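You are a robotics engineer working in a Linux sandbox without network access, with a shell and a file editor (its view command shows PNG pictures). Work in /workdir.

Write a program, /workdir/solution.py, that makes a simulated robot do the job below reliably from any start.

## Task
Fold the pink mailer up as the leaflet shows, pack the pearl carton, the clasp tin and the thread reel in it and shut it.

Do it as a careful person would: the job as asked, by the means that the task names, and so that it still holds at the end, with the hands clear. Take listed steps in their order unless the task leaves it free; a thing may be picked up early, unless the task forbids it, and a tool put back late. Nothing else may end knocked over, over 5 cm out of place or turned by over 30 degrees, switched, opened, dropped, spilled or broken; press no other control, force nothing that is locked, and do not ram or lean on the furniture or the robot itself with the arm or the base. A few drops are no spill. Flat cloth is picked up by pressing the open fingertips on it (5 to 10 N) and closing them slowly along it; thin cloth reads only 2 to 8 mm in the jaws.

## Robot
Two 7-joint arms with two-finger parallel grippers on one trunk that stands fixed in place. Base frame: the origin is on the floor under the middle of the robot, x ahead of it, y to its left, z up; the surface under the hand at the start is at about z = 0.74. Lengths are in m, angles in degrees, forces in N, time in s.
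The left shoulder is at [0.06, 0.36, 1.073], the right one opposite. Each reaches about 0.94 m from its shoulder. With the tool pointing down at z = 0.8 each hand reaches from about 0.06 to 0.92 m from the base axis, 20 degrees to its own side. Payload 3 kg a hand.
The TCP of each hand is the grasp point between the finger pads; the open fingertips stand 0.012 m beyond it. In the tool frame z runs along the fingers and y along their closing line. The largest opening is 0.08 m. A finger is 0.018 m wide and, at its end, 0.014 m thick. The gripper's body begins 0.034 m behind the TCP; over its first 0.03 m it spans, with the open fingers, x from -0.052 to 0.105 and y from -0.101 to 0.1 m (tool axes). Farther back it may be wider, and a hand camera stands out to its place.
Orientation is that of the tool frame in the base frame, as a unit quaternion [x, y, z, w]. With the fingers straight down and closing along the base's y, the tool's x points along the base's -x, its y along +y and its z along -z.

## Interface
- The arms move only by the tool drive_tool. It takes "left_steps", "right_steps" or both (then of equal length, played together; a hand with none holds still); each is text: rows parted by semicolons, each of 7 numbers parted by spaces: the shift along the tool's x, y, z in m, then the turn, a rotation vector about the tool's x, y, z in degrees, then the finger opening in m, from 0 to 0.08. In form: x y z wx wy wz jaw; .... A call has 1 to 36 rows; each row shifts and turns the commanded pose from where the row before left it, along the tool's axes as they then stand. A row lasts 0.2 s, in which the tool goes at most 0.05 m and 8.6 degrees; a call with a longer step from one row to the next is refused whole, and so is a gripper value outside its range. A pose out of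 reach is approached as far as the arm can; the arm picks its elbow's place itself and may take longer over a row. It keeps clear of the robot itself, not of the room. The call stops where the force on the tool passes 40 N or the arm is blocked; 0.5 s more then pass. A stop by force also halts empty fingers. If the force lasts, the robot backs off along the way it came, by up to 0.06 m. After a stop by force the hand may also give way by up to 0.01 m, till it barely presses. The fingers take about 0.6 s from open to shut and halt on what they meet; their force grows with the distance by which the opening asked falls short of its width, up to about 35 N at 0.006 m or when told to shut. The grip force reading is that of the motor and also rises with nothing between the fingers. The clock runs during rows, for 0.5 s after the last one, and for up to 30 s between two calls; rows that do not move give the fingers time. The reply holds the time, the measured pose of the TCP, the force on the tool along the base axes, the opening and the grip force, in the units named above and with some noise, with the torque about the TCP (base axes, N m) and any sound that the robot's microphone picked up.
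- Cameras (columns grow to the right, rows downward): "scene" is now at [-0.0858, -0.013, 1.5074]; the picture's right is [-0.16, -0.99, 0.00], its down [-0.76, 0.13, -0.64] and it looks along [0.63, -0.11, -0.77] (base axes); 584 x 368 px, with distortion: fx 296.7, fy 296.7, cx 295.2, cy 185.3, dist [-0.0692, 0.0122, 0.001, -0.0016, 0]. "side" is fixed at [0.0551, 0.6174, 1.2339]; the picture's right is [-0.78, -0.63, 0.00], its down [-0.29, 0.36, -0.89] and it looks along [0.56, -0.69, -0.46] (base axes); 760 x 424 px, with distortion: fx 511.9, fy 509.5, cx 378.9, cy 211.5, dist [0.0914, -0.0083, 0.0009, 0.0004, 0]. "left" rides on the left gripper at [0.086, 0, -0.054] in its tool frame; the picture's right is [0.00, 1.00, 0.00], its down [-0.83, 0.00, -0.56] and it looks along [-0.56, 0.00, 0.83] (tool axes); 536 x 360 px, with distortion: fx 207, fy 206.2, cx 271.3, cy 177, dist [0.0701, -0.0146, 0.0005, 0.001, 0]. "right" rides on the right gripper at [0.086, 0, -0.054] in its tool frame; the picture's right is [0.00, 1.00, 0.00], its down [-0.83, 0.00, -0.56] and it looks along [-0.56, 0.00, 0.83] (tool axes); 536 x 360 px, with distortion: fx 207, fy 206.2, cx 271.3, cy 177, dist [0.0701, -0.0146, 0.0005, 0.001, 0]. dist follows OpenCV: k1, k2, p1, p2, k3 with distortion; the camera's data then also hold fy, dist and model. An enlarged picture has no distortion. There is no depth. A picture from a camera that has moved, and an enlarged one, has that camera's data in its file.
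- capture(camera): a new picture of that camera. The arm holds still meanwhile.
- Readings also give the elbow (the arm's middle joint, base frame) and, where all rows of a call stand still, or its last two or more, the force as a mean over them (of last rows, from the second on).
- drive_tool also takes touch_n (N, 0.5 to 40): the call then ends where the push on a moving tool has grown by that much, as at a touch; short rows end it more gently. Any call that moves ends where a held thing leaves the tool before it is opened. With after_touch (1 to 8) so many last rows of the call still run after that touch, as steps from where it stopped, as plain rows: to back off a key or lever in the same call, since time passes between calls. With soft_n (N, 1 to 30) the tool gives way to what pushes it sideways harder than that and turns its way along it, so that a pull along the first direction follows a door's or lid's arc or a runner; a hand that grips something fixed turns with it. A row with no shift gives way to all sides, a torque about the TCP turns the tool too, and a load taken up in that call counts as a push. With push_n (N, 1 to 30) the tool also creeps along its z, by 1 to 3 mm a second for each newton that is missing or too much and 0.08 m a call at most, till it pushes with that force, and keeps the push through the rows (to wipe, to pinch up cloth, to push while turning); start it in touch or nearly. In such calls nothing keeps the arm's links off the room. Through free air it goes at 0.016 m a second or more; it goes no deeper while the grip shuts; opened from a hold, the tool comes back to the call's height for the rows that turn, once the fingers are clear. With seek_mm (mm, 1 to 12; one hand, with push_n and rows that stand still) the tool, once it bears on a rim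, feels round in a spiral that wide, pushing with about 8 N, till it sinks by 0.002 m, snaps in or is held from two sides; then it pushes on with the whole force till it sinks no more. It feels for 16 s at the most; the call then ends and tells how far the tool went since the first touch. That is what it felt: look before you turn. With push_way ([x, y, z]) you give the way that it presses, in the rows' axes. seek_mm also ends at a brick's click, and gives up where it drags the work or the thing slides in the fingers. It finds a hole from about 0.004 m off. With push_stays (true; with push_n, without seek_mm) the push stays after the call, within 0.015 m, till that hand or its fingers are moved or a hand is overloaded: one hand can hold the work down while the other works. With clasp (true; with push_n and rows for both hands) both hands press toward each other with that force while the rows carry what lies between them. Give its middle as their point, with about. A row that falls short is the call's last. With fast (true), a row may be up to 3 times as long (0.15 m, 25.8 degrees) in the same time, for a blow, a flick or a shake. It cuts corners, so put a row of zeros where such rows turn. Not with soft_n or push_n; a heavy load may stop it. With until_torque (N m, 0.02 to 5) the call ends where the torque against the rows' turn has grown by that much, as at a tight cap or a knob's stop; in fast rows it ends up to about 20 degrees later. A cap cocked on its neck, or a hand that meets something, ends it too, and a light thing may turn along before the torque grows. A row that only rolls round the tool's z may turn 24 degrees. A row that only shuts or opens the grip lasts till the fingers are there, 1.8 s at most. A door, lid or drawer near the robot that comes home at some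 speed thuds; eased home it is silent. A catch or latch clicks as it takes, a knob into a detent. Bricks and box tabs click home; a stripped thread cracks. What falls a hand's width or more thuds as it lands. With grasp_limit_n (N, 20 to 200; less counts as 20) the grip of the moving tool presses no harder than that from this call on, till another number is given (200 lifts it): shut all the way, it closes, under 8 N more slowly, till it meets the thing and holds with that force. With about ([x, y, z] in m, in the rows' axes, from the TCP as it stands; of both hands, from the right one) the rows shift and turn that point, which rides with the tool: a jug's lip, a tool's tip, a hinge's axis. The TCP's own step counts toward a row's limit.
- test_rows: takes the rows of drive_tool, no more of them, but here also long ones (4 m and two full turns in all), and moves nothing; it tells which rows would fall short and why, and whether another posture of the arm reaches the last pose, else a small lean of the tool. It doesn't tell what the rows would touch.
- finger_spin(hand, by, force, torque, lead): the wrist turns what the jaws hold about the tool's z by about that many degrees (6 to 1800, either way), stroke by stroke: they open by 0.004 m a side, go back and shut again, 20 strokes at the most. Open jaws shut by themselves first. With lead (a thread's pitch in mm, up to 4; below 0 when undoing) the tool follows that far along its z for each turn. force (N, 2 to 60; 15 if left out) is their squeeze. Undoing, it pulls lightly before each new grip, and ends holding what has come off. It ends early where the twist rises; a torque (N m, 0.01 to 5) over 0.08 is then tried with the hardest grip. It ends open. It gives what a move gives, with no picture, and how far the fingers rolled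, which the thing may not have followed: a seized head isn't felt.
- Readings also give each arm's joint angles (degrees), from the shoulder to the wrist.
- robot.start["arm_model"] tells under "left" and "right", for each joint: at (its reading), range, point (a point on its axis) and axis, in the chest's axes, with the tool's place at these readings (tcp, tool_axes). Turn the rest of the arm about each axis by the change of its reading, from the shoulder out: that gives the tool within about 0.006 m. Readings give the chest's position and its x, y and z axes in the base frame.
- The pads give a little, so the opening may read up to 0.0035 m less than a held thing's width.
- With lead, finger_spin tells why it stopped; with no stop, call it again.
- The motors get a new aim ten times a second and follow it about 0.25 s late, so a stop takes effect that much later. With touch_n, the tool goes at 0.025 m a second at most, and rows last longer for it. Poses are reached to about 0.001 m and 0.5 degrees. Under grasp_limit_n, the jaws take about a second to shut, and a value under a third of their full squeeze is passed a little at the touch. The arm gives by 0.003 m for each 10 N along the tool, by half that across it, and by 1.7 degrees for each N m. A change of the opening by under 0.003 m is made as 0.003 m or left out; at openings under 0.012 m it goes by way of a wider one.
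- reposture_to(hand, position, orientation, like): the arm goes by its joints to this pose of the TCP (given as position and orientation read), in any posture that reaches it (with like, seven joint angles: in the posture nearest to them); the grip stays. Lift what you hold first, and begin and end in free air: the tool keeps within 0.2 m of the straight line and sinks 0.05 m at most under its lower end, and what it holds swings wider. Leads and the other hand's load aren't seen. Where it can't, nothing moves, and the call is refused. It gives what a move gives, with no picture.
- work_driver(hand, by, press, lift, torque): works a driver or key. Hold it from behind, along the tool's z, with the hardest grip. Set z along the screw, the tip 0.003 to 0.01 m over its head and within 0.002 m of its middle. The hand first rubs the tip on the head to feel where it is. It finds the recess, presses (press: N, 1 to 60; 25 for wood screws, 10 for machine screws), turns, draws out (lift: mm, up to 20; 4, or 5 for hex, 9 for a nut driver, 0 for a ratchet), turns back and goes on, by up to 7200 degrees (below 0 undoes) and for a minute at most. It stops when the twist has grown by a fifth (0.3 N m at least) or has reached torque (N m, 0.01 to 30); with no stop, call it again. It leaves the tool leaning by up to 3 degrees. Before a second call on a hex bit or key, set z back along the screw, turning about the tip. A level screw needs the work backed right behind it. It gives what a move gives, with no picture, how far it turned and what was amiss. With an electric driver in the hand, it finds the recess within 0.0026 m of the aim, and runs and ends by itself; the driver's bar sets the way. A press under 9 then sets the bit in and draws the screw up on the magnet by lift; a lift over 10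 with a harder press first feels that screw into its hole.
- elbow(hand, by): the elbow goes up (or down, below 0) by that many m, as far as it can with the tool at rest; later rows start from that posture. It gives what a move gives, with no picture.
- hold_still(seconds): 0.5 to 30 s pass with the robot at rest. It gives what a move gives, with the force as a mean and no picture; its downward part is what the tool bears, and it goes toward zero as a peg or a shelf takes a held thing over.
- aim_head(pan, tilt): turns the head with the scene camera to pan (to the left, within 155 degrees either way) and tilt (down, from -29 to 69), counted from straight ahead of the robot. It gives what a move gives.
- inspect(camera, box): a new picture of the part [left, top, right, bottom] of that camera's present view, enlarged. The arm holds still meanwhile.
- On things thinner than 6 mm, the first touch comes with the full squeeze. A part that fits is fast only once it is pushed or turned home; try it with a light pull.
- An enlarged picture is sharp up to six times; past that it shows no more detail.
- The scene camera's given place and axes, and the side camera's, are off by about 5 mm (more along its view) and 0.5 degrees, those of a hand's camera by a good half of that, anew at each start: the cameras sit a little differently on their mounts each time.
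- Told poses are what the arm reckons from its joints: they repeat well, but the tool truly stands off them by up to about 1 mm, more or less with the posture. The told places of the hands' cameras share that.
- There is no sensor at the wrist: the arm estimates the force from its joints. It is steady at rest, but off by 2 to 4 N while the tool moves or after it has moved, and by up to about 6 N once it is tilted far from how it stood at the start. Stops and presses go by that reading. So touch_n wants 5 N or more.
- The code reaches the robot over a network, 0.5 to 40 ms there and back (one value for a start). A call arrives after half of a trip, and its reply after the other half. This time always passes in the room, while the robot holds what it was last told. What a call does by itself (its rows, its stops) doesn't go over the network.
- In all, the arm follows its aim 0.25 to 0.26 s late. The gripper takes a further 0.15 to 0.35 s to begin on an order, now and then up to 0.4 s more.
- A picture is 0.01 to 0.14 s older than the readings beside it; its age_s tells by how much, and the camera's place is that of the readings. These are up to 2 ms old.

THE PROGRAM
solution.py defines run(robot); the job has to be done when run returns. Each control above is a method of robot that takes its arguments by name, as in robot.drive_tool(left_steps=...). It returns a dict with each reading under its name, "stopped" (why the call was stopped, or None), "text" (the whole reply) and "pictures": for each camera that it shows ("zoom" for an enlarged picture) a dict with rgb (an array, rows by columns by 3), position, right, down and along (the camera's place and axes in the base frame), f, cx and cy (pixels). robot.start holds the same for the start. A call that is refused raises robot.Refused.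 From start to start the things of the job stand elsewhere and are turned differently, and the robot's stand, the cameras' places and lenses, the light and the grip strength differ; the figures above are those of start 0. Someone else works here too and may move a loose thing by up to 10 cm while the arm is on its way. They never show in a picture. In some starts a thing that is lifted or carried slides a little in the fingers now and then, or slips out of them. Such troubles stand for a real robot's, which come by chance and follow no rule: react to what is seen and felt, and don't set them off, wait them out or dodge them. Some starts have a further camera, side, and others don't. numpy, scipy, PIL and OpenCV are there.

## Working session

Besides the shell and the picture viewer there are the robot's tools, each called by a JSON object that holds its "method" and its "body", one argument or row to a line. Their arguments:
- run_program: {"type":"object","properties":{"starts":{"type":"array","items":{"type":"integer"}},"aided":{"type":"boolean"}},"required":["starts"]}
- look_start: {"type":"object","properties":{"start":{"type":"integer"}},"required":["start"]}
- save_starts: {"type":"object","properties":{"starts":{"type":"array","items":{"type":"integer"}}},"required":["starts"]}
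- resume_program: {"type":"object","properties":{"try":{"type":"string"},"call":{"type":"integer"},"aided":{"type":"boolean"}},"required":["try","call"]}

Start 0 reads:
clock: 0.0
left_position: [0.585, 0.1272, 1.0836]
left_orientation: [0.001, 1.0, 0.001, -0.001]
left_contact_force: [0.0, 0.0, 0.0]
left_torque: [0.0, 0.0, 0.0]
left_finger_gap: 0.08
left_grip_force: 0.0
left_joint angles: [18.4, 4.1, 5.7, 111.5, -0.5, 64.5, 24.2]
left_elbow: [0.1569, 0.319, 1.3819]
right_position: [0.4513, -0.325, 0.9874]
right_orientation: [0.001, 1.0, 0.0, 0.0]
right_contact_force: [0.0, 0.0, 0.0]
right_torque: [0.0, 0.0, 0.0]
right_finger_gap: 0.08
right_grip_force: 0.0
right_joint angles: [0.7, -20.2, 4.6, 153.5, 2.2, 46.6, 3.6]
right_elbow: [0.0278, -0.3541, 1.398]
chest position: [-0.0001, 0.0002, 1.073]
chest axes: [[1.0, 0.0004, 0.0], [-0.0004, 1.0, 0.0], [0.0, 0.0, 1.0]]
head pan, tilt: [-9.4, 50.0]
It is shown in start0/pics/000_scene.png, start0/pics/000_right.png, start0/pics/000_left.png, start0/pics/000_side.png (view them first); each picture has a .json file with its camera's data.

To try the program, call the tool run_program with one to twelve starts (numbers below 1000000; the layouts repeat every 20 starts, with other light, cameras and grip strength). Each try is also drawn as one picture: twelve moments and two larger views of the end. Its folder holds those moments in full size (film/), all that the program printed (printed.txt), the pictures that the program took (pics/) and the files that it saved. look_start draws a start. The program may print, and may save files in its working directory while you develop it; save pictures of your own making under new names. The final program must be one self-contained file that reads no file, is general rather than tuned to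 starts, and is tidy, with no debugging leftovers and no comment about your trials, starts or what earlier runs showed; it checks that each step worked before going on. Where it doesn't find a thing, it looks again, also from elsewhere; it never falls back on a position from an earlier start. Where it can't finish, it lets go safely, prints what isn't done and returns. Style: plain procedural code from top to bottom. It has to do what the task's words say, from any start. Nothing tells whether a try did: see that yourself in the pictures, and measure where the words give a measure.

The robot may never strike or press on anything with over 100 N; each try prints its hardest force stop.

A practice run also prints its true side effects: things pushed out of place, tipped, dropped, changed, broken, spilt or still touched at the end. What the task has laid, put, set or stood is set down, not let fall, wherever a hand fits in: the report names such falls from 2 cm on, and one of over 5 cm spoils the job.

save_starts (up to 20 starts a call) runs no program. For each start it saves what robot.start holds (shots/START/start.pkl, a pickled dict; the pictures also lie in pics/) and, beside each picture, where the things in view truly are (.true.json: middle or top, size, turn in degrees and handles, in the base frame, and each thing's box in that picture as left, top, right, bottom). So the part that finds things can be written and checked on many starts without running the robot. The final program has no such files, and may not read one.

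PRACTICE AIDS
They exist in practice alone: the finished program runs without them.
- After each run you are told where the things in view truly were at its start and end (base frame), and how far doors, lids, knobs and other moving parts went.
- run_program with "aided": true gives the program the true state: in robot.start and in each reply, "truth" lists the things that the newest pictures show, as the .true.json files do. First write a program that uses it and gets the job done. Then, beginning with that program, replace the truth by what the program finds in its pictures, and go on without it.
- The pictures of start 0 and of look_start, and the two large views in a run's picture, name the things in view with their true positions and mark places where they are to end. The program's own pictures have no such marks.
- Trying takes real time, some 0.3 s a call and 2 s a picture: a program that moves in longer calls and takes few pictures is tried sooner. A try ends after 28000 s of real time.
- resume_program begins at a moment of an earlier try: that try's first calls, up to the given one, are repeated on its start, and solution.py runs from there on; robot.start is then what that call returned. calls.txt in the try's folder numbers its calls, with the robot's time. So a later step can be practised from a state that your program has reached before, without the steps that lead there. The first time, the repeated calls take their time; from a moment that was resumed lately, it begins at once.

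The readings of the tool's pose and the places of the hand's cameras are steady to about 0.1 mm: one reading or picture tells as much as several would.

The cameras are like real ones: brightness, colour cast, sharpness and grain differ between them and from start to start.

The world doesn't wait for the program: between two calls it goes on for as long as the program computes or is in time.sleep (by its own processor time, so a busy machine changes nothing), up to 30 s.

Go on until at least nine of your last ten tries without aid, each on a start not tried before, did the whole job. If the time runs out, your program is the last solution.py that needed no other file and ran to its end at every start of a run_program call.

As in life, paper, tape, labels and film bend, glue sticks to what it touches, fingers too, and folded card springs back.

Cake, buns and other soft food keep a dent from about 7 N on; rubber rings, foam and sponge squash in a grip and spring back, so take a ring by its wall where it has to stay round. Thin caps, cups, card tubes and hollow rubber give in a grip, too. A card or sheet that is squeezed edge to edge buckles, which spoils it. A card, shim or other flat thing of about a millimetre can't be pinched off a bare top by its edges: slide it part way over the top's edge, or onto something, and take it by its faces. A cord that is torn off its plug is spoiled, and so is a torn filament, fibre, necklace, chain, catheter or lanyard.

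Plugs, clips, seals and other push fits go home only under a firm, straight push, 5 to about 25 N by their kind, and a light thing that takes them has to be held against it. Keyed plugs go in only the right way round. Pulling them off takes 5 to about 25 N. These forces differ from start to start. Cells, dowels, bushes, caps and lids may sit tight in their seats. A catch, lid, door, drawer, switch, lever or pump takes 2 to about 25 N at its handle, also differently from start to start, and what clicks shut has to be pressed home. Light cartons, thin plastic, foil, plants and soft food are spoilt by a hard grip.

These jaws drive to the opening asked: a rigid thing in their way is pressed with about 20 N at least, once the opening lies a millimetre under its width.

```bash
cd /workdir; ls -laR . | head -50; cat start0/pics/*.json; nproc; free -g; python3 -c "import cv2, scipy, numpy; print(cv2.__version__, scipy.__version__, numpy.__version__)"; pip list 2>/dev/null
```

```text
.:
total 16
drwxr-xr-x  4 agent agent 4096 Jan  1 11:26 .
drwxr-xr-x 22 root  root  4096 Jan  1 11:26 ..
drwxr-xr-x  2 agent agent 4096 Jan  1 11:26 pics
drwxr-xr-x  3 agent agent 4096 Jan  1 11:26 start0

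./pics:
total 8
drwxr-xr-x 2 agent agent 4096 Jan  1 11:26 .
drwxr-xr-x 4 agent agent 4096 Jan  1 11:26 ..

./start0:
total 12
drwxr-xr-x 3 agent agent 4096 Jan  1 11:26 .
drwxr-xr-x 4 agent agent 4096 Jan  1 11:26 ..
drwxr-xr-x 2 agent agent 4096 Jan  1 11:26 pics

./start0/pics:
total 1420
drwxr-xr-x 2 agent agent   4096 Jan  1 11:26 .
drwxr-xr-x 3 agent agent   4096 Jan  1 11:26 ..
-rw-r--r-- 1 agent agent    272 Jan  1  1970 000_left.json
-rw-r--r-- 1 agent agent 263666 Jan  1  1970 000_left.png
-rw-r--r-- 1 agent agent    275 Jan  1  1970 000_right.json
-rw-r--r-- 1 agent agent 286501 Jan  1  1970 000_right.png
-rw-r--r-- 1 agent agent    276 Jan  1  1970 000_scene.json
-rw-r--r-- 1 agent agent 348618 Jan  1  1970 000_scene.png
-rw-r--r-- 1 agent agent    274 Jan  1  1970 000_side.json
-rw-r--r-- 1 agent agent 521179 Jan  1  1970 000_side.png
{"position": [0.4988, 0.1268, 1.1379], "right": [0.0023, 1.0, 0.001], "down": [0.8269, -0.0024, 0.5623], "along": [0.5623, -0.0005, -0.8269], "f": 207.0, "cx": 271.3, "cy": 177.0, "fy": 206.2, "dist": [0.0701, -0.0146, 0.0005, 0.001, 0], "model": "radial", "age_s": 0.035}{"position": [0.3636, -0.3252, 1.0416], "right": [0.0013, 1.0, -0.0013], "down": [0.8261, -0.0003, 0.5636], "along": [0.5636, -0.0017, -0.8261], "f": 207.0, "cx": 271.3, "cy": 177.0, "fy": 206.2, "dist": [0.0701, -0.0146, 0.0005, 0.001, 0], "model": "radial", "age_s": 0.037}{"position": [-0.0858, -0.013, 1.5074], "right": [-0.1636, -0.9865, 0.0], "down": [-0.7557, 0.1253, -0.6428], "along": [0.6341, -0.1052, -0.766], "f": 296.7, "cx": 295.2, "cy": 185.3, "fy": 296.7, "dist": [-0.0692, 0.0122, 0.001, -0.0016, 0], "model": "radial", "age_s": 0.04}{"position": [0.0551, 0.6174, 1.2339], "right": [-0.7795, -0.6264, 0.0], "down": [-0.2857, 0.3555, -0.89], "along": [0.5574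, -0.6937, -0.456], "f": 511.9, "cx": 378.9, "cy": 211.5, "fy": 509.5, "dist": [0.0914, -0.0083, 0.0009, 0.0004, 0], "model": "radial", "age_s": 0.051}2
               total        used        free      shared  buff/cache   available
Mem:               3           0           3           0           0           3
Swap:              0           0           0
4.12.0 1.16.1 2.3.5
```

View /workdir/start0/pics/000_scene.png

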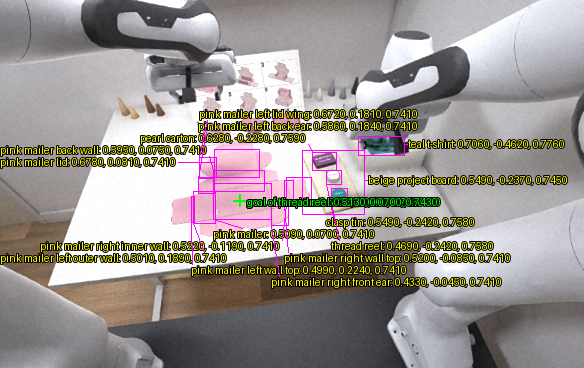

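View /workdir/start0/pics/000_right.png

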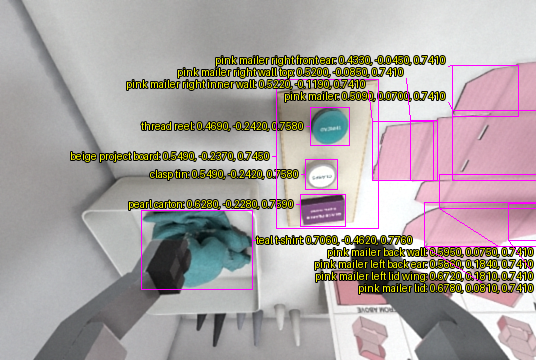

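View /workdir/start0/pics/000_left.png

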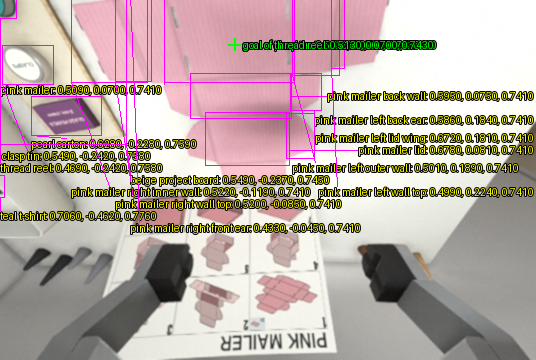

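View /workdir/start0/pics/000_side.png

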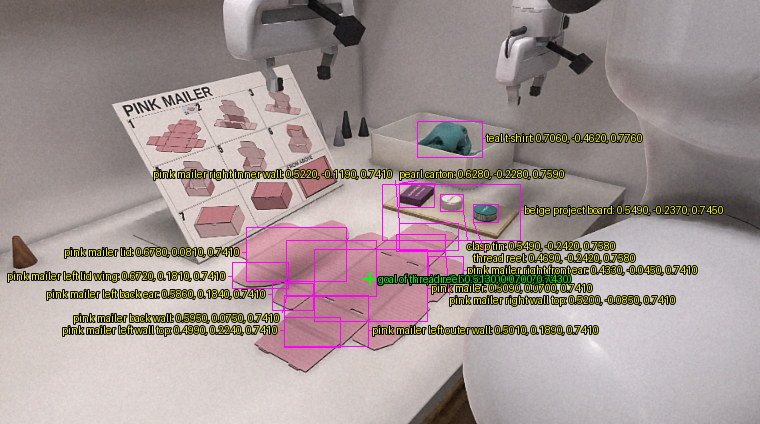

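{"method": "save_starts", "body": {
  "starts": [0,1,2,3,4,5,6,7,8,9,10,11,12,13,14,15,16,17,18,19]
}}

```text
shots/0: start.pkl, pics/000_scene.true.json, pics/000_right.true.json, pics/000_left.true.json, pics/000_side.true.json
shots/1: start.pkl, pics/000_scene.true.json, pics/000_right.true.json, pics/000_left.true.json, pics/000_side.true.json
shots/2: start.pkl, pics/000_scene.true.json, pics/000_right.true.json, pics/000_left.true.json, pics/000_side.true.json
shots/3: start.pkl, pics/000_scene.true.json, pics/000_right.true.json, pics/000_left.true.json, pics/000_side.true.json
shots/4: start.pkl, pics/000_scene.true.json, pics/000_right.true.json, pics/000_left.true.json, pics/000_side.true.json
shots/5: start.pkl, pics/000_scene.true.json, pics/000_right.true.json, pics/000_left.true.json, pics/000_side.true.json
shots/6: start.pkl, pics/000_scene.true.json, pics/000_right.true.json, pics/000_left.true.json, pics/000_side.true.json
shots/7: start.pkl, pics/000_scene.true.json, pics/000_right.true.json, pics/000_left.true.json, pics/000_side.true.json
shots/8: start.pkl, pics/000_scene.true.json, pics/000_right.true.json, pics/000_left.true.json, pics/000_side.true.json
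shots/9: start.pkl, pics/000_scene.true.json, pics/000_right.true.json, pics/000_left.true.json, pics/000_side.true.json
shots/10: start.pkl, pics/000_scene.true.json, pics/000_right.true.json, pics/000_left.true.json, pics/000_side.true.json
shots/11: start.pkl, pics/000_scene.true.json, pics/000_right.true.json, pics/000_left.true.json, pics/000_side.true.json
shots/12: start.pkl, pics/000_scene.true.json, pics/000_right.true.json, pics/000_left.true.json, pics/000_side.true.json
shots/13: start.pkl, pics/000_scene.true.json, pics/000_right.true.json, pics/000_left.true.json, pics/000_side.true.json
shots/14: start.pkl, pics/000_scene.true.json, pics/000_right.true.json, pics/000_left.true.json, pics/000_side.true.json
shots/15: start.pkl, pics/000_scene.true.json, pics/000_right.true.json, pics/000_left.true.json, pics/000_side.true.json
shots/16: start.pkl, pics/000_scene.true.json, pics/000_right.true.json, pics/000_left.true.json, pics/000_side.true.json
shots/17: start.pkl, pics/000_scene.true.json, pics/000_right.true.json, pics/000_left.true.json, pics/000_side.true.json
shots/18: start.pkl, pics/000_scene.true.json, pics/000_right.true.json, pics/000_left.true.json, pics/000_side.true.json
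shots/19: start.pkl, pics/000_scene.true.json, pics/000_right.true.json, pics/000_left.true.json, pics/000_side.true.json
```

```bash
cd /workdir; ls -R shots | head -40; cat shots/0/pics/*scene.true.json
```

```text
shots:
0
1
10
11
12
13
14
15
16
17
18
19
2
3
4
5
6
7
8
9

shots/0:
pics
start.pkl

shots/0/pics:
000_left.json
000_left.png
000_left.true.json
000_right.json
000_right.png
000_right.true.json
000_scene.json
000_scene.png
000_scene.true.json
000_side.json
000_side.png
000_side.true.json

{"time_s": 0.0, "things": [{"name": "pink mailer", "centre": [0.509, 0.07, 0.741], "size": [0.176, 0.108, 0.003], "yaw": -86.0, "tilt": 0, "foot_top_z": [0.74, 0.743], "box": [213, 183, 271, 219]}, {"name": "pearl carton", "centre": [0.628, -0.228, 0.759], "size": [0.075, 0.05, 0.018], "yaw": -80.0, "tilt": 0, "foot_top_z": [0.75, 0.768], "box": [312, 152, 336, 170]}, {"name": "pink mailer inside", "top": [0.513, 0.07, 0.743], "size": [0.132, 0.081], "yaw": -86.0}, {"name": "clasp tin", "centre": [0.549, -0.242, 0.758], "size": [0.049, 0.049, 0.017], "yaw": -84.0, "tilt": 0, "foot_top_z": [0.75, 0.767], "box": [326, 170, 341, 184]}, {"name": "thread reel", "centre": [0.469, -0.242, 0.758], "size": [0.048, 0.048, 0.017], "yaw": -84.0, "tilt": 0, "foot_top_z": [0.75, 0.767], "box": [331, 188, 347, 203]}, {"name": "beige project board", "centre": [0.549, -0.237, 0.745], "size": [0.13, 0.26, 0.01], "yaw": -84.0, "tilt": 0, "foot_top_z": [0.74, 0.75], "box": [302, 150, 364, 214]}, {"name": "pink mailer right inner wall", "centre": [0.522, -0.119, 0.741], "handles": [[0.524, -0.142, 0.741]], "moves": "turns", "axis": [-1.0, -0.07, 0.0], "pivot": [0.52, -0.088, 0.741], "now": 0.0, "shut_open": [90.0, 0.0], "box": [286, 177, 311, 204]}, {"name": "pink mailer back wall", "centre": [0.595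, 0.075, 0.741], "moves": "turns", "axis": [0.07, -1.0, 0.0], "pivot": [0.563, 0.073, 0.741], "now": -0.0, "shut_open": [90.0, 0.0], "box": [213, 170, 264, 191]}, {"name": "pink mailer left back ear", "centre": [0.586, 0.184, 0.741], "handles": [[0.581, 0.202, 0.741]], "moves": "turns", "axis": [1.0, 0.07, 0.0], "pivot": [0.59, 0.16, 0.741], "now": 0.0, "shut_open": [90.0, 0.0], "box": [198, 178, 214, 193]}, {"name": "pink mailer right wall top", "centre": [0.52, -0.085, 0.741], "moves": "turns", "axis": [-1.0, -0.07, 0.0], "pivot": [0.52, -0.081, 0.741], "now": 0.0, "shut_open": [90.0, 0.0], "box": [284, 180, 293, 205]}, {"name": "pink mailer left lid wing", "centre": [0.672, 0.181, 0.741], "handles": [[0.681, 0.205, 0.741]], "moves": "turns", "axis": [1.0, 0.07, 0.0], "pivot": [0.672, 0.158, 0.741], "now": 0.0, "shut_open": [90.0, 0.0], "box": [199, 157, 216, 177]}, {"name": "pink mailer left outer wall", "centre": [0.501, 0.189, 0.741], "moves": "turns", "axis": [1.0, 0.07, 0.0], "pivot": [0.503, 0.158, 0.741], "now": -0.0, "shut_open": [90.0, 0.0], "box": [193, 191, 215, 223]}, {"name": "pink mailer lid", "centre": [0.678, 0.081, 0.741], "moves": "turns", "axis": [0.07, -1.0, 0.0], "pivot": [0.626, 0.078, 0.741], "now": -0.0, "shut_open": [90.0, 0.0], "box": [214, 149, 259, 177]}, {"name": "teal t-shirt", "centre": [0.706, -0.462, 0.776], "corners": [[0.606, -0.532, 0.747], [0.655, -0.563, 0.748], [0.824, -0.414, 0.752], [0.75, -0.363, 0.746]], "top_z": 0.855, "own_corners": [[0.71, -0.541, 0.745], [0.702, -0.469, 0.745], [0.804, -0.412, 0.745], [0.629, -0.516, 0.745]], "lies_open": 0.2, "neck": [0.729, -0.378, 0.749], "box": [358, 136, 404, 155]}, {"name": "pink mailer left wall top", "centre": [0.499, 0.224, 0.741], "moves": "turns", "axis": [1.0, 0.07, 0.0], "pivot":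 [0.499, 0.221, 0.741], "now": 0.0, "shut_open": [90.0, 0.0], "box": [191, 196, 194, 222]}, {"name": "pink mailer right front ear", "centre": [0.433, -0.045, 0.741], "handles": [[0.438, -0.062, 0.741]], "moves": "turns", "axis": [-1.0, -0.07, 0.0], "pivot": [0.429, -0.021, 0.741], "now": -0.0, "shut_open": [90.0, 0.0], "box": [271, 206, 288, 225]}]}
```

```bash
cd /workdir; cat > tl.py <<'E'
import json,glob,sys
for s in range(20):
    th={}
    for f in glob.glob(f'shots/{s}/pics/*.true.json'):
        for t in json.load(open(f))['things']: th[t['name']]=t
    print('---',s)
    for n,t in th.items():
        if 'moves' in t: continue
        print('  ',n,t.get('centre',t.get('top')),t.get('size'),t.get('yaw'))
    print('   parts', len([1 for t in th.values() if 'moves' in t]))
E
python3 tl.py; python3 -c "
import pickle
d=pickle.load(open('shots/0/start.pkl','rb'))
for k,v in d.items():
    if k!='pictures': print(k,':',v)
"
```

```text
--- 0
   pink mailer [0.509, 0.07, 0.741] [0.176, 0.108, 0.003] -86.0
   pearl carton [0.628, -0.228, 0.759] [0.075, 0.05, 0.018] -80.0
   pink mailer inside [0.513, 0.07, 0.743] [0.132, 0.081] -86.0
   clasp tin [0.549, -0.242, 0.758] [0.049, 0.049, 0.017] -84.0
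   thread reel [0.469, -0.242, 0.758] [0.048, 0.048, 0.017] -84.0
   beige project board [0.549, -0.237, 0.745] [0.13, 0.26, 0.01] -84.0
   teal t-shirt [0.706, -0.462, 0.776] None None
   parts 9
--- 1
   pink mailer [0.502, 0.123, 0.741] [0.176, 0.108, 0.003] -52.0
   pearl carton [0.445, -0.362, 0.759] [0.075, 0.05, 0.018] -175.0
   pink mailer inside [0.505, 0.125, 0.743] [0.132, 0.081] -52.0
   clasp tin [0.439, -0.282, 0.758] [0.049, 0.049, 0.017] -179.0
   thread reel [0.446, -0.202, 0.758] [0.048, 0.048, 0.017] -179.0
   teal t-shirt [0.706, -0.462, 0.776] None None
   white basket [0.715, -0.465, 0.782] [0.3, 0.24, 0.085] 0.0
   parts 9
--- 2
   pink mailer [0.602, 0.192, 0.741] [0.176, 0.108, 0.003] -71.0
   pearl carton [0.641, -0.178, 0.759] [0.075, 0.05, 0.018] -83.0
   pink mailer inside [0.606, 0.194, 0.743] [0.132, 0.081] -71.0
   clasp tin [0.561, -0.187, 0.758] [0.049, 0.049, 0.017] -87.0
   thread reel [0.481, -0.183, 0.758] [0.048, 0.048, 0.017] -87.0
   beige project board [0.561, -0.182, 0.745] [0.13, 0.26, 0.01] -87.0
   parts 10
--- 3
   pink mailer [0.428, 0.09, 0.741] [0.176, 0.108, 0.003] -133.0
   pearl carton [0.561, -0.243, 0.759] [0.075, 0.05, 0.018] -95.0
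   pink mailer inside [0.431, 0.087, 0.743] [0.132, 0.081] -133.0
   clasp tin [0.481, -0.235, 0.758] [0.049, 0.049, 0.017] -99.0
   thread reel [0.403, -0.213, 0.758] [0.048, 0.048, 0.017] -99.0
   beige project board [0.482, -0.23, 0.745] [0.13, 0.26, 0.01] -99.0
   teal t-shirt [0.706, -0.462, 0.776] None None
   white basket [0.715, -0.465, 0.782] [0.3, 0.24, 0.085] 0.0
   parts 8
--- 4
   pink mailer [0.496, 0.002, 0.741] [0.176, 0.108, 0.003] -48.0
   pearl carton [0.543, -0.244, 0.759] [0.075, 0.05, 0.018] -87.0
   pink mailer inside [0.499, 0.005, 0.743] [0.132, 0.081] -48.0
   clasp tin [0.463, -0.247, 0.758] [0.049, 0.049, 0.017] -91.0
   thread reel [0.383, -0.237, 0.758] [0.048, 0.048, 0.017] -91.0
   teal t-shirt [0.706, -0.512, 0.776] None None
   beige project board [0.463, -0.242, 0.745] [0.13, 0.26, 0.01] -91.0
   white basket [0.715, -0.515, 0.782] [0.3, 0.24, 0.085] 0.0
   parts 8
--- 5
   pink mailer [0.521, 0.209, 0.741] [0.176, 0.108, 0.003] 138.0
   pearl carton [0.461, -0.355, 0.759] [0.075, 0.05, 0.018] 179.0
   pink mailer inside [0.518, 0.206, 0.743] [0.132, 0.081] 138.0
   clasp tin [0.463, -0.275, 0.758] [0.049, 0.049, 0.017] 175.0
   thread reel [0.48, -0.196, 0.758] [0.048, 0.048, 0.017] 175.0
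   beige project board [0.468, -0.276, 0.745] [0.13, 0.26, 0.01] 175.0
   parts 10
--- 6
   pink mailer [0.508, 0.197, 0.741] [0.176, 0.108, 0.003] -117.0
   pearl carton [0.659, -0.17, 0.759] [0.075, 0.05, 0.018] -82.0
   pink mailer inside [0.511, 0.195, 0.743] [0.132, 0.081] -117.0
   clasp tin [0.579, -0.18, 0.758] [0.049, 0.049, 0.017] -86.0
   thread reel [0.499, -0.177, 0.758] [0.048, 0.048, 0.017] -86.0
   teal t-shirt [0.706, -0.412, 0.776] None None
   parts 10
--- 7
   pink mailer [0.457, 0.122, 0.741] [0.176, 0.108, 0.003] -69.0
   pearl carton [0.375, -0.188, 0.759] [0.075, 0.05, 0.018] 93.0
   pink mailer inside [0.461, 0.124, 0.743] [0.132, 0.081] -69.0
   clasp tin [0.456, -0.185, 0.758] [0.049, 0.049, 0.017] 89.0
   thread reel [0.535, -0.195, 0.758] [0.048, 0.048, 0.017] 89.0
   beige project board [0.455, -0.19, 0.745] [0.13, 0.26, 0.01] 89.0
   teal t-shirt [0.706, -0.412, 0.776] None None
   white basket [0.715, -0.415, 0.782] [0.3, 0.24, 0.085] 0.0
   parts 8
--- 8
   pink mailer [0.599, 0.112, 0.741] [0.176, 0.108, 0.003] -17.0
   pearl carton [0.802, -0.183, 0.759] [0.075, 0.05, 0.018] -96.0
   pink mailer inside [0.6, 0.115, 0.743] [0.132, 0.081] -17.0
   clasp tin [0.722, -0.173, 0.758] [0.049, 0.049, 0.017] -100.0
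   thread reel [0.645, -0.15, 0.758] [0.048, 0.048, 0.017] -100.0
   teal t-shirt [0.806, -0.412, 0.776] None None
   beige project board [0.723, -0.168, 0.745] [0.13, 0.26, 0.01] -100.0
   white basket [0.815, -0.415, 0.782] [0.3, 0.24, 0.085] 0.0
   parts 8
--- 9
   pink mailer [0.539, 0.158, 0.741] [0.176, 0.108, 0.003] -38.0
   pearl carton [0.621, -0.238, 0.759] [0.075, 0.05, 0.018] -90.0
   pink mailer inside [0.542, 0.161, 0.743] [0.132, 0.081] -38.0
   clasp tin [0.54, -0.238, 0.758] [0.049, 0.049, 0.017] -94.0
   thread reel [0.461, -0.224, 0.758] [0.048, 0.048, 0.017] -94.0
   parts 11
--- 10
   pink mailer [0.584, 0.208, 0.741] [0.176, 0.108, 0.003] 10.0
   pearl carton [0.577, -0.194, 0.759] [0.075, 0.05, 0.018] 140.0
   pink mailer inside [0.583, 0.212, 0.743] [0.132, 0.081] 10.0
   clasp tin [0.629, -0.133, 0.758] [0.049, 0.049, 0.017] 136.0
   thread reel [0.691, -0.081, 0.758] [0.048, 0.048, 0.017] 136.0
   parts 11
--- 11
   pink mailer [0.425, 0.178, 0.741] [0.176, 0.108, 0.003] -59.0
   pearl carton [0.494, -0.195, 0.759] [0.075, 0.05, 0.018] 89.0
   pink mailer inside [0.428, 0.18, 0.743] [0.132, 0.081] -59.0
   clasp tin [0.575, -0.197, 0.758] [0.049, 0.049, 0.017] 85.0
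   thread reel [0.654, -0.212, 0.758] [0.048, 0.048, 0.017] 85.0
   teal t-shirt [0.656, -0.412, 0.776] None None
   white basket [0.665, -0.415, 0.782] [0.3, 0.24, 0.085] 0.0
   beige project board [0.574, -0.202, 0.745] [0.13, 0.26, 0.01] 85.0
   parts 8
--- 12
   pink mailer [0.635, 0.114, 0.741] [0.176, 0.108, 0.003] 7.0
   pearl carton [0.714, -0.202, 0.759] [0.075, 0.05, 0.018] -84.0
   pink mailer inside [0.635, 0.118, 0.743] [0.132, 0.081] 7.0
   clasp tin [0.634, -0.21, 0.758] [0.049, 0.049, 0.017] -88.0
   thread reel [0.554, -0.204, 0.758] [0.048, 0.048, 0.017] -88.0
   beige project board [0.634, -0.205, 0.745] [0.13, 0.26, 0.01] -88.0
   parts 10
--- 13
   pink mailer [0.44, 0.034, 0.741] [0.176, 0.108, 0.003] -141.0
   pearl carton [0.345, -0.266, 0.759] [0.075, 0.05, 0.018] 13.0
   pink mailer inside [0.443, 0.031, 0.743] [0.132, 0.081] -141.0
   clasp tin [0.363, -0.344, 0.758] [0.049, 0.049, 0.017] 9.0
   thread reel [0.367, -0.425, 0.758] [0.048, 0.048, 0.017] 9.0
   teal t-shirt [0.656, -0.512, 0.776] None None
   white basket [0.665, -0.515, 0.782] [0.3, 0.24, 0.085] 0.0
   beige project board [0.358, -0.345, 0.745] [0.13, 0.26, 0.01] 9.0
   parts 8
--- 14
   pink mailer [0.492, 0.094, 0.741] [0.176, 0.108, 0.003] -107.0
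   pearl carton [0.596, -0.291, 0.759] [0.075, 0.05, 0.018] -105.0
   pink mailer inside [0.496, 0.093, 0.743] [0.132, 0.081] -107.0
   clasp tin [0.519, -0.27, 0.758] [0.049, 0.049, 0.017] -109.0
   thread reel [0.446, -0.236, 0.758] [0.048, 0.048, 0.017] -109.0
   beige project board [0.52, -0.265, 0.745] [0.13, 0.26, 0.01] -109.0
   teal t-shirt [0.706, -0.512, 0.776] None None
   parts 9
--- 15
   pink mailer [0.457, 0.225, 0.741] [0.176, 0.108, 0.003] 8.0
   pearl carton [0.488, -0.178, 0.759] [0.075, 0.05, 0.018] 138.0
   pink mailer inside [0.456, 0.229, 0.743] [0.132, 0.081] 8.0
   clasp tin [0.542, -0.118, 0.758] [0.049, 0.049, 0.017] 134.0
   thread reel [0.605, -0.069, 0.758] [0.048, 0.048, 0.017] 134.0
   beige project board [0.545, -0.122, 0.745] [0.13, 0.26, 0.01] 134.0
   teal t-shirt [0.656, -0.412, 0.776] None None
   white basket [0.665, -0.415, 0.782] [0.3, 0.24, 0.085] 0.0
   parts 8
--- 16
   pink mailer [0.473, 0.212, 0.741] [0.176, 0.108, 0.003] -165.0
   pearl carton [0.418, -0.156, 0.759] [0.075, 0.05, 0.018] 3.0
   pink mailer inside [0.474, 0.208, 0.743] [0.132, 0.081] -165.0
   clasp tin [0.422, -0.236, 0.758] [0.049, 0.049, 0.017] -1.0
   thread reel [0.411, -0.316, 0.758] [0.048, 0.048, 0.017] -1.0
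   teal t-shirt [0.706, -0.412, 0.776] None None
   white basket [0.715, -0.415, 0.782] [0.3, 0.24, 0.085] 0.0
   beige project board [0.417, -0.236, 0.745] [0.13, 0.26, 0.01] -1.0
   parts 8
--- 17
   pink mailer [0.596, 0.084, 0.741] [0.176, 0.108, 0.003] -74.0
   pearl carton [0.49, -0.17, 0.759] [0.075, 0.05, 0.018] 23.0
   pink mailer inside [0.6, 0.085, 0.743] [0.132, 0.081] -74.0
   clasp tin [0.521, -0.244, 0.758] [0.049, 0.049, 0.017] 19.0
   thread reel [0.539, -0.322, 0.758] [0.048, 0.048, 0.017] 19.0
   beige project board [0.516, -0.245, 0.745] [0.13, 0.26, 0.01] 19.0
   parts 10
--- 18
   pink mailer [0.521, 0.208, 0.741] [0.176, 0.108, 0.003] -89.0
   pearl carton [0.527, -0.175, 0.759] [0.075, 0.05, 0.018] -9.0
   pink mailer inside [0.525, 0.208, 0.743] [0.132, 0.081] -89.0
   clasp tin [0.514, -0.254, 0.758] [0.049, 0.049, 0.017] -13.0
   thread reel [0.488, -0.33, 0.758] [0.048, 0.048, 0.017] -13.0
   beige project board [0.509, -0.253, 0.745] [0.13, 0.26, 0.01] -13.0
   parts 10
--- 19
   pink mailer [0.479, 0.087, 0.741] [0.176, 0.108, 0.003] -110.0
   pearl carton [0.435, -0.226, 0.759] [0.075, 0.05, 0.018] 92.0
   pink mailer inside [0.483, 0.086, 0.743] [0.132, 0.081] -110.0
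   clasp tin [0.515, -0.224, 0.758] [0.049, 0.049, 0.017] 88.0
   thread reel [0.595, -0.236, 0.758] [0.048, 0.048, 0.017] 88.0
   beige project board [0.515, -0.229, 0.745] [0.13, 0.26, 0.01] 88.0
   mailer leaflet [0.894, 0.044, 0.873] [0.42, 0.193, 0.265] -78.0
   parts 9
stopped : None
text : clock: 0.0
left_position: [0.585, 0.1272, 1.0836]
left_orientation: [0.001, 1.0, 0.001, -0.001]
left_contact_force: [0.0, 0.0, 0.0]
left_torque: [0.0, 0.0, 0.0]
left_finger_gap: 0.08
left_grip_force: 0.0
left_joint angles: [18.4, 4.1, 5.7, 111.5, -0.5, 64.5, 24.2]
left_elbow: [0.1569, 0.319, 1.3819]
right_position: [0.4513, -0.325, 0.9874]
right_orientation: [0.001, 1.0, 0.0, 0.0]
right_contact_force: [0.0, 0.0, 0.0]
right_torque: [0.0, 0.0, 0.0]
right_finger_gap: 0.08
right_grip_force: 0.0
right_joint angles: [0.7, -20.2, 4.6, 153.5, 2.2, 46.6, 3.6]
right_elbow: [0.0278, -0.3541, 1.398]
chest position: [-0.0001, 0.0002, 1.073]
chest axes: [[1.0, 0.0004, 0.0], [-0.0004, 1.0, 0.0], [0.0, 0.0, 1.0]]
head pan, tilt: [-9.4, 50.0]
clock : 0.0
left_position : [0.585, 0.1272, 1.0836]
left_orientation : [0.001, 1.0, 0.001, -0.001]
left_contact_force : [0.0, 0.0, 0.0]
left_torque : [0.0, 0.0, 0.0]
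left_finger_gap : 0.08
left_grip_force : 0.0
left_joint angles : [18.4, 4.1, 5.7, 111.5, -0.5, 64.5, 24.2]
left_elbow : [0.1569, 0.319, 1.3819]
right_position : [0.4513, -0.325, 0.9874]
right_orientation : [0.001, 1.0, 0.0, 0.0]
right_contact_force : [0.0, 0.0, 0.0]
right_torque : [0.0, 0.0, 0.0]
right_finger_gap : 0.08
right_grip_force : 0.0
right_joint angles : [0.7, -20.2, 4.6, 153.5, 2.2, 46.6, 3.6]
right_elbow : [0.0278, -0.3541, 1.398]
chest position : [-0.0001, 0.0002, 1.073]
chest axes : [[1.0, 0.0004, 0.0], [-0.0004, 1.0, 0.0], [0.0, 0.0, 1.0]]
head pan, tilt : [-9.4, 50.0]
arm_model : {'left': {'at': [18.39, 4.13, 5.7, 111.48, -0.55, 64.51, 24.16], 'range': [[-164.0, 164.0], [-99.0, 99.0], [-164.0, 164.0], [6.0, 174.0], [-164.0, 164.0], [-33.0, 179.0], [-209.0, 119.0]], 'point': [[0.06, 0.36, 0.0], [0.06, 0.36, 0.0], [0.0816, 0.3528, 0.3152], [0.1567, 0.3192, 0.3093], [0.5052, 0.1628, 0.2178], [0.5052, 0.1628, 0.2178], [0.5853, 0.1268, 0.1106]], 'axis': [[0.0, 0.0, -1.0], [0.3156, 0.9489, 0.0], [-0.0684, 0.0227, -0.9974], [0.408, 0.913, -0.0072], [-0.8221, 0.3708, 0.432], [0.4118, 0.9113, 0.0015], [0.0011, -0.0021, 1.0]], 'slides': [False, False, False, False, False, False, False], 'tcp': [0.5852, 0.127, 0.0106], 'tool_axes': [[-1.0, 0.0028, 0.0011], [0.0028, 1.0, 0.0021], [-0.0011, 0.0021, -1.0]]}, 'right': {'at': [0.67, -20.19, 4.57, 153.5, 2.15, 46.62, 3.59], 'range': [[-164.0, 164.0], [-99.0, 99.0], [-164.0, 164.0], [6.0, 174.0], [-164.0, 164.0], [-33.0, 179.0], [-209.0, 119.0]], 'point': [[0.06, -0.36, 0.0], [0.06, -0.36, 0.0], [-0.0491, -0.3613, 0.2966], [0.028, -0.3538, 0.325], [0.3631, -0.3303, 0.1213], [0.3631, -0.3303, 0.1213], [0.4509, -0.325, 0.0144]], 'axis': [[0.0, 0.0, 1.0], [-0.0118, 0.9999, 0.0], [-0.3451, -0.0041, 0.9386], [-0.0865, 0.9959, -0.0275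], [0.7258, 0.0441, -0.6865], [-0.0609, 0.9981, -0.0002], [0.0004, -0.0002, -1.0]], 'slides': [False, False, False, False, False, False, False], 'tcp': [0.451, -0.325, -0.0856], 'tool_axes': [[-1.0, 0.0018, -0.0004], [0.0018, 1.0, -0.0002], [0.0004, -0.0002, -1.0]]}}
```

```bash
cd /workdir; python3 -c "
import cv2, numpy as np
ims=[cv2.imread(f'shots/{s}/pics/000_scene.png') for s in range(20)]
print([i.shape for i in ims])
ims=[cv2.resize(i,(584,368)) for i in ims]
cv2.imwrite('pics/m1.png',np.vstack([np.hstack(ims[r*3:r*3+3]) for r in range(3)]))
cv2.imwrite('pics/m2.png',np.vstack([np.hstack((ims+ims)[9+r*3:9+r*3+3]) for r in range(4)]))
"
```

```text
[(368, 584, 3), (368, 584, 3), (368, 584, 3), (368, 584, 3), (368, 584, 3), (368, 584, 3), (368, 584, 3), (368, 584, 3), (368, 584, 3), (368, 584, 3), (368, 584, 3), (368, 584, 3), (368, 584, 3), (368, 584, 3), (368, 584, 3), (368, 584, 3), (368, 584, 3), (368, 584, 3), (368, 584, 3), (368, 584, 3)]
```

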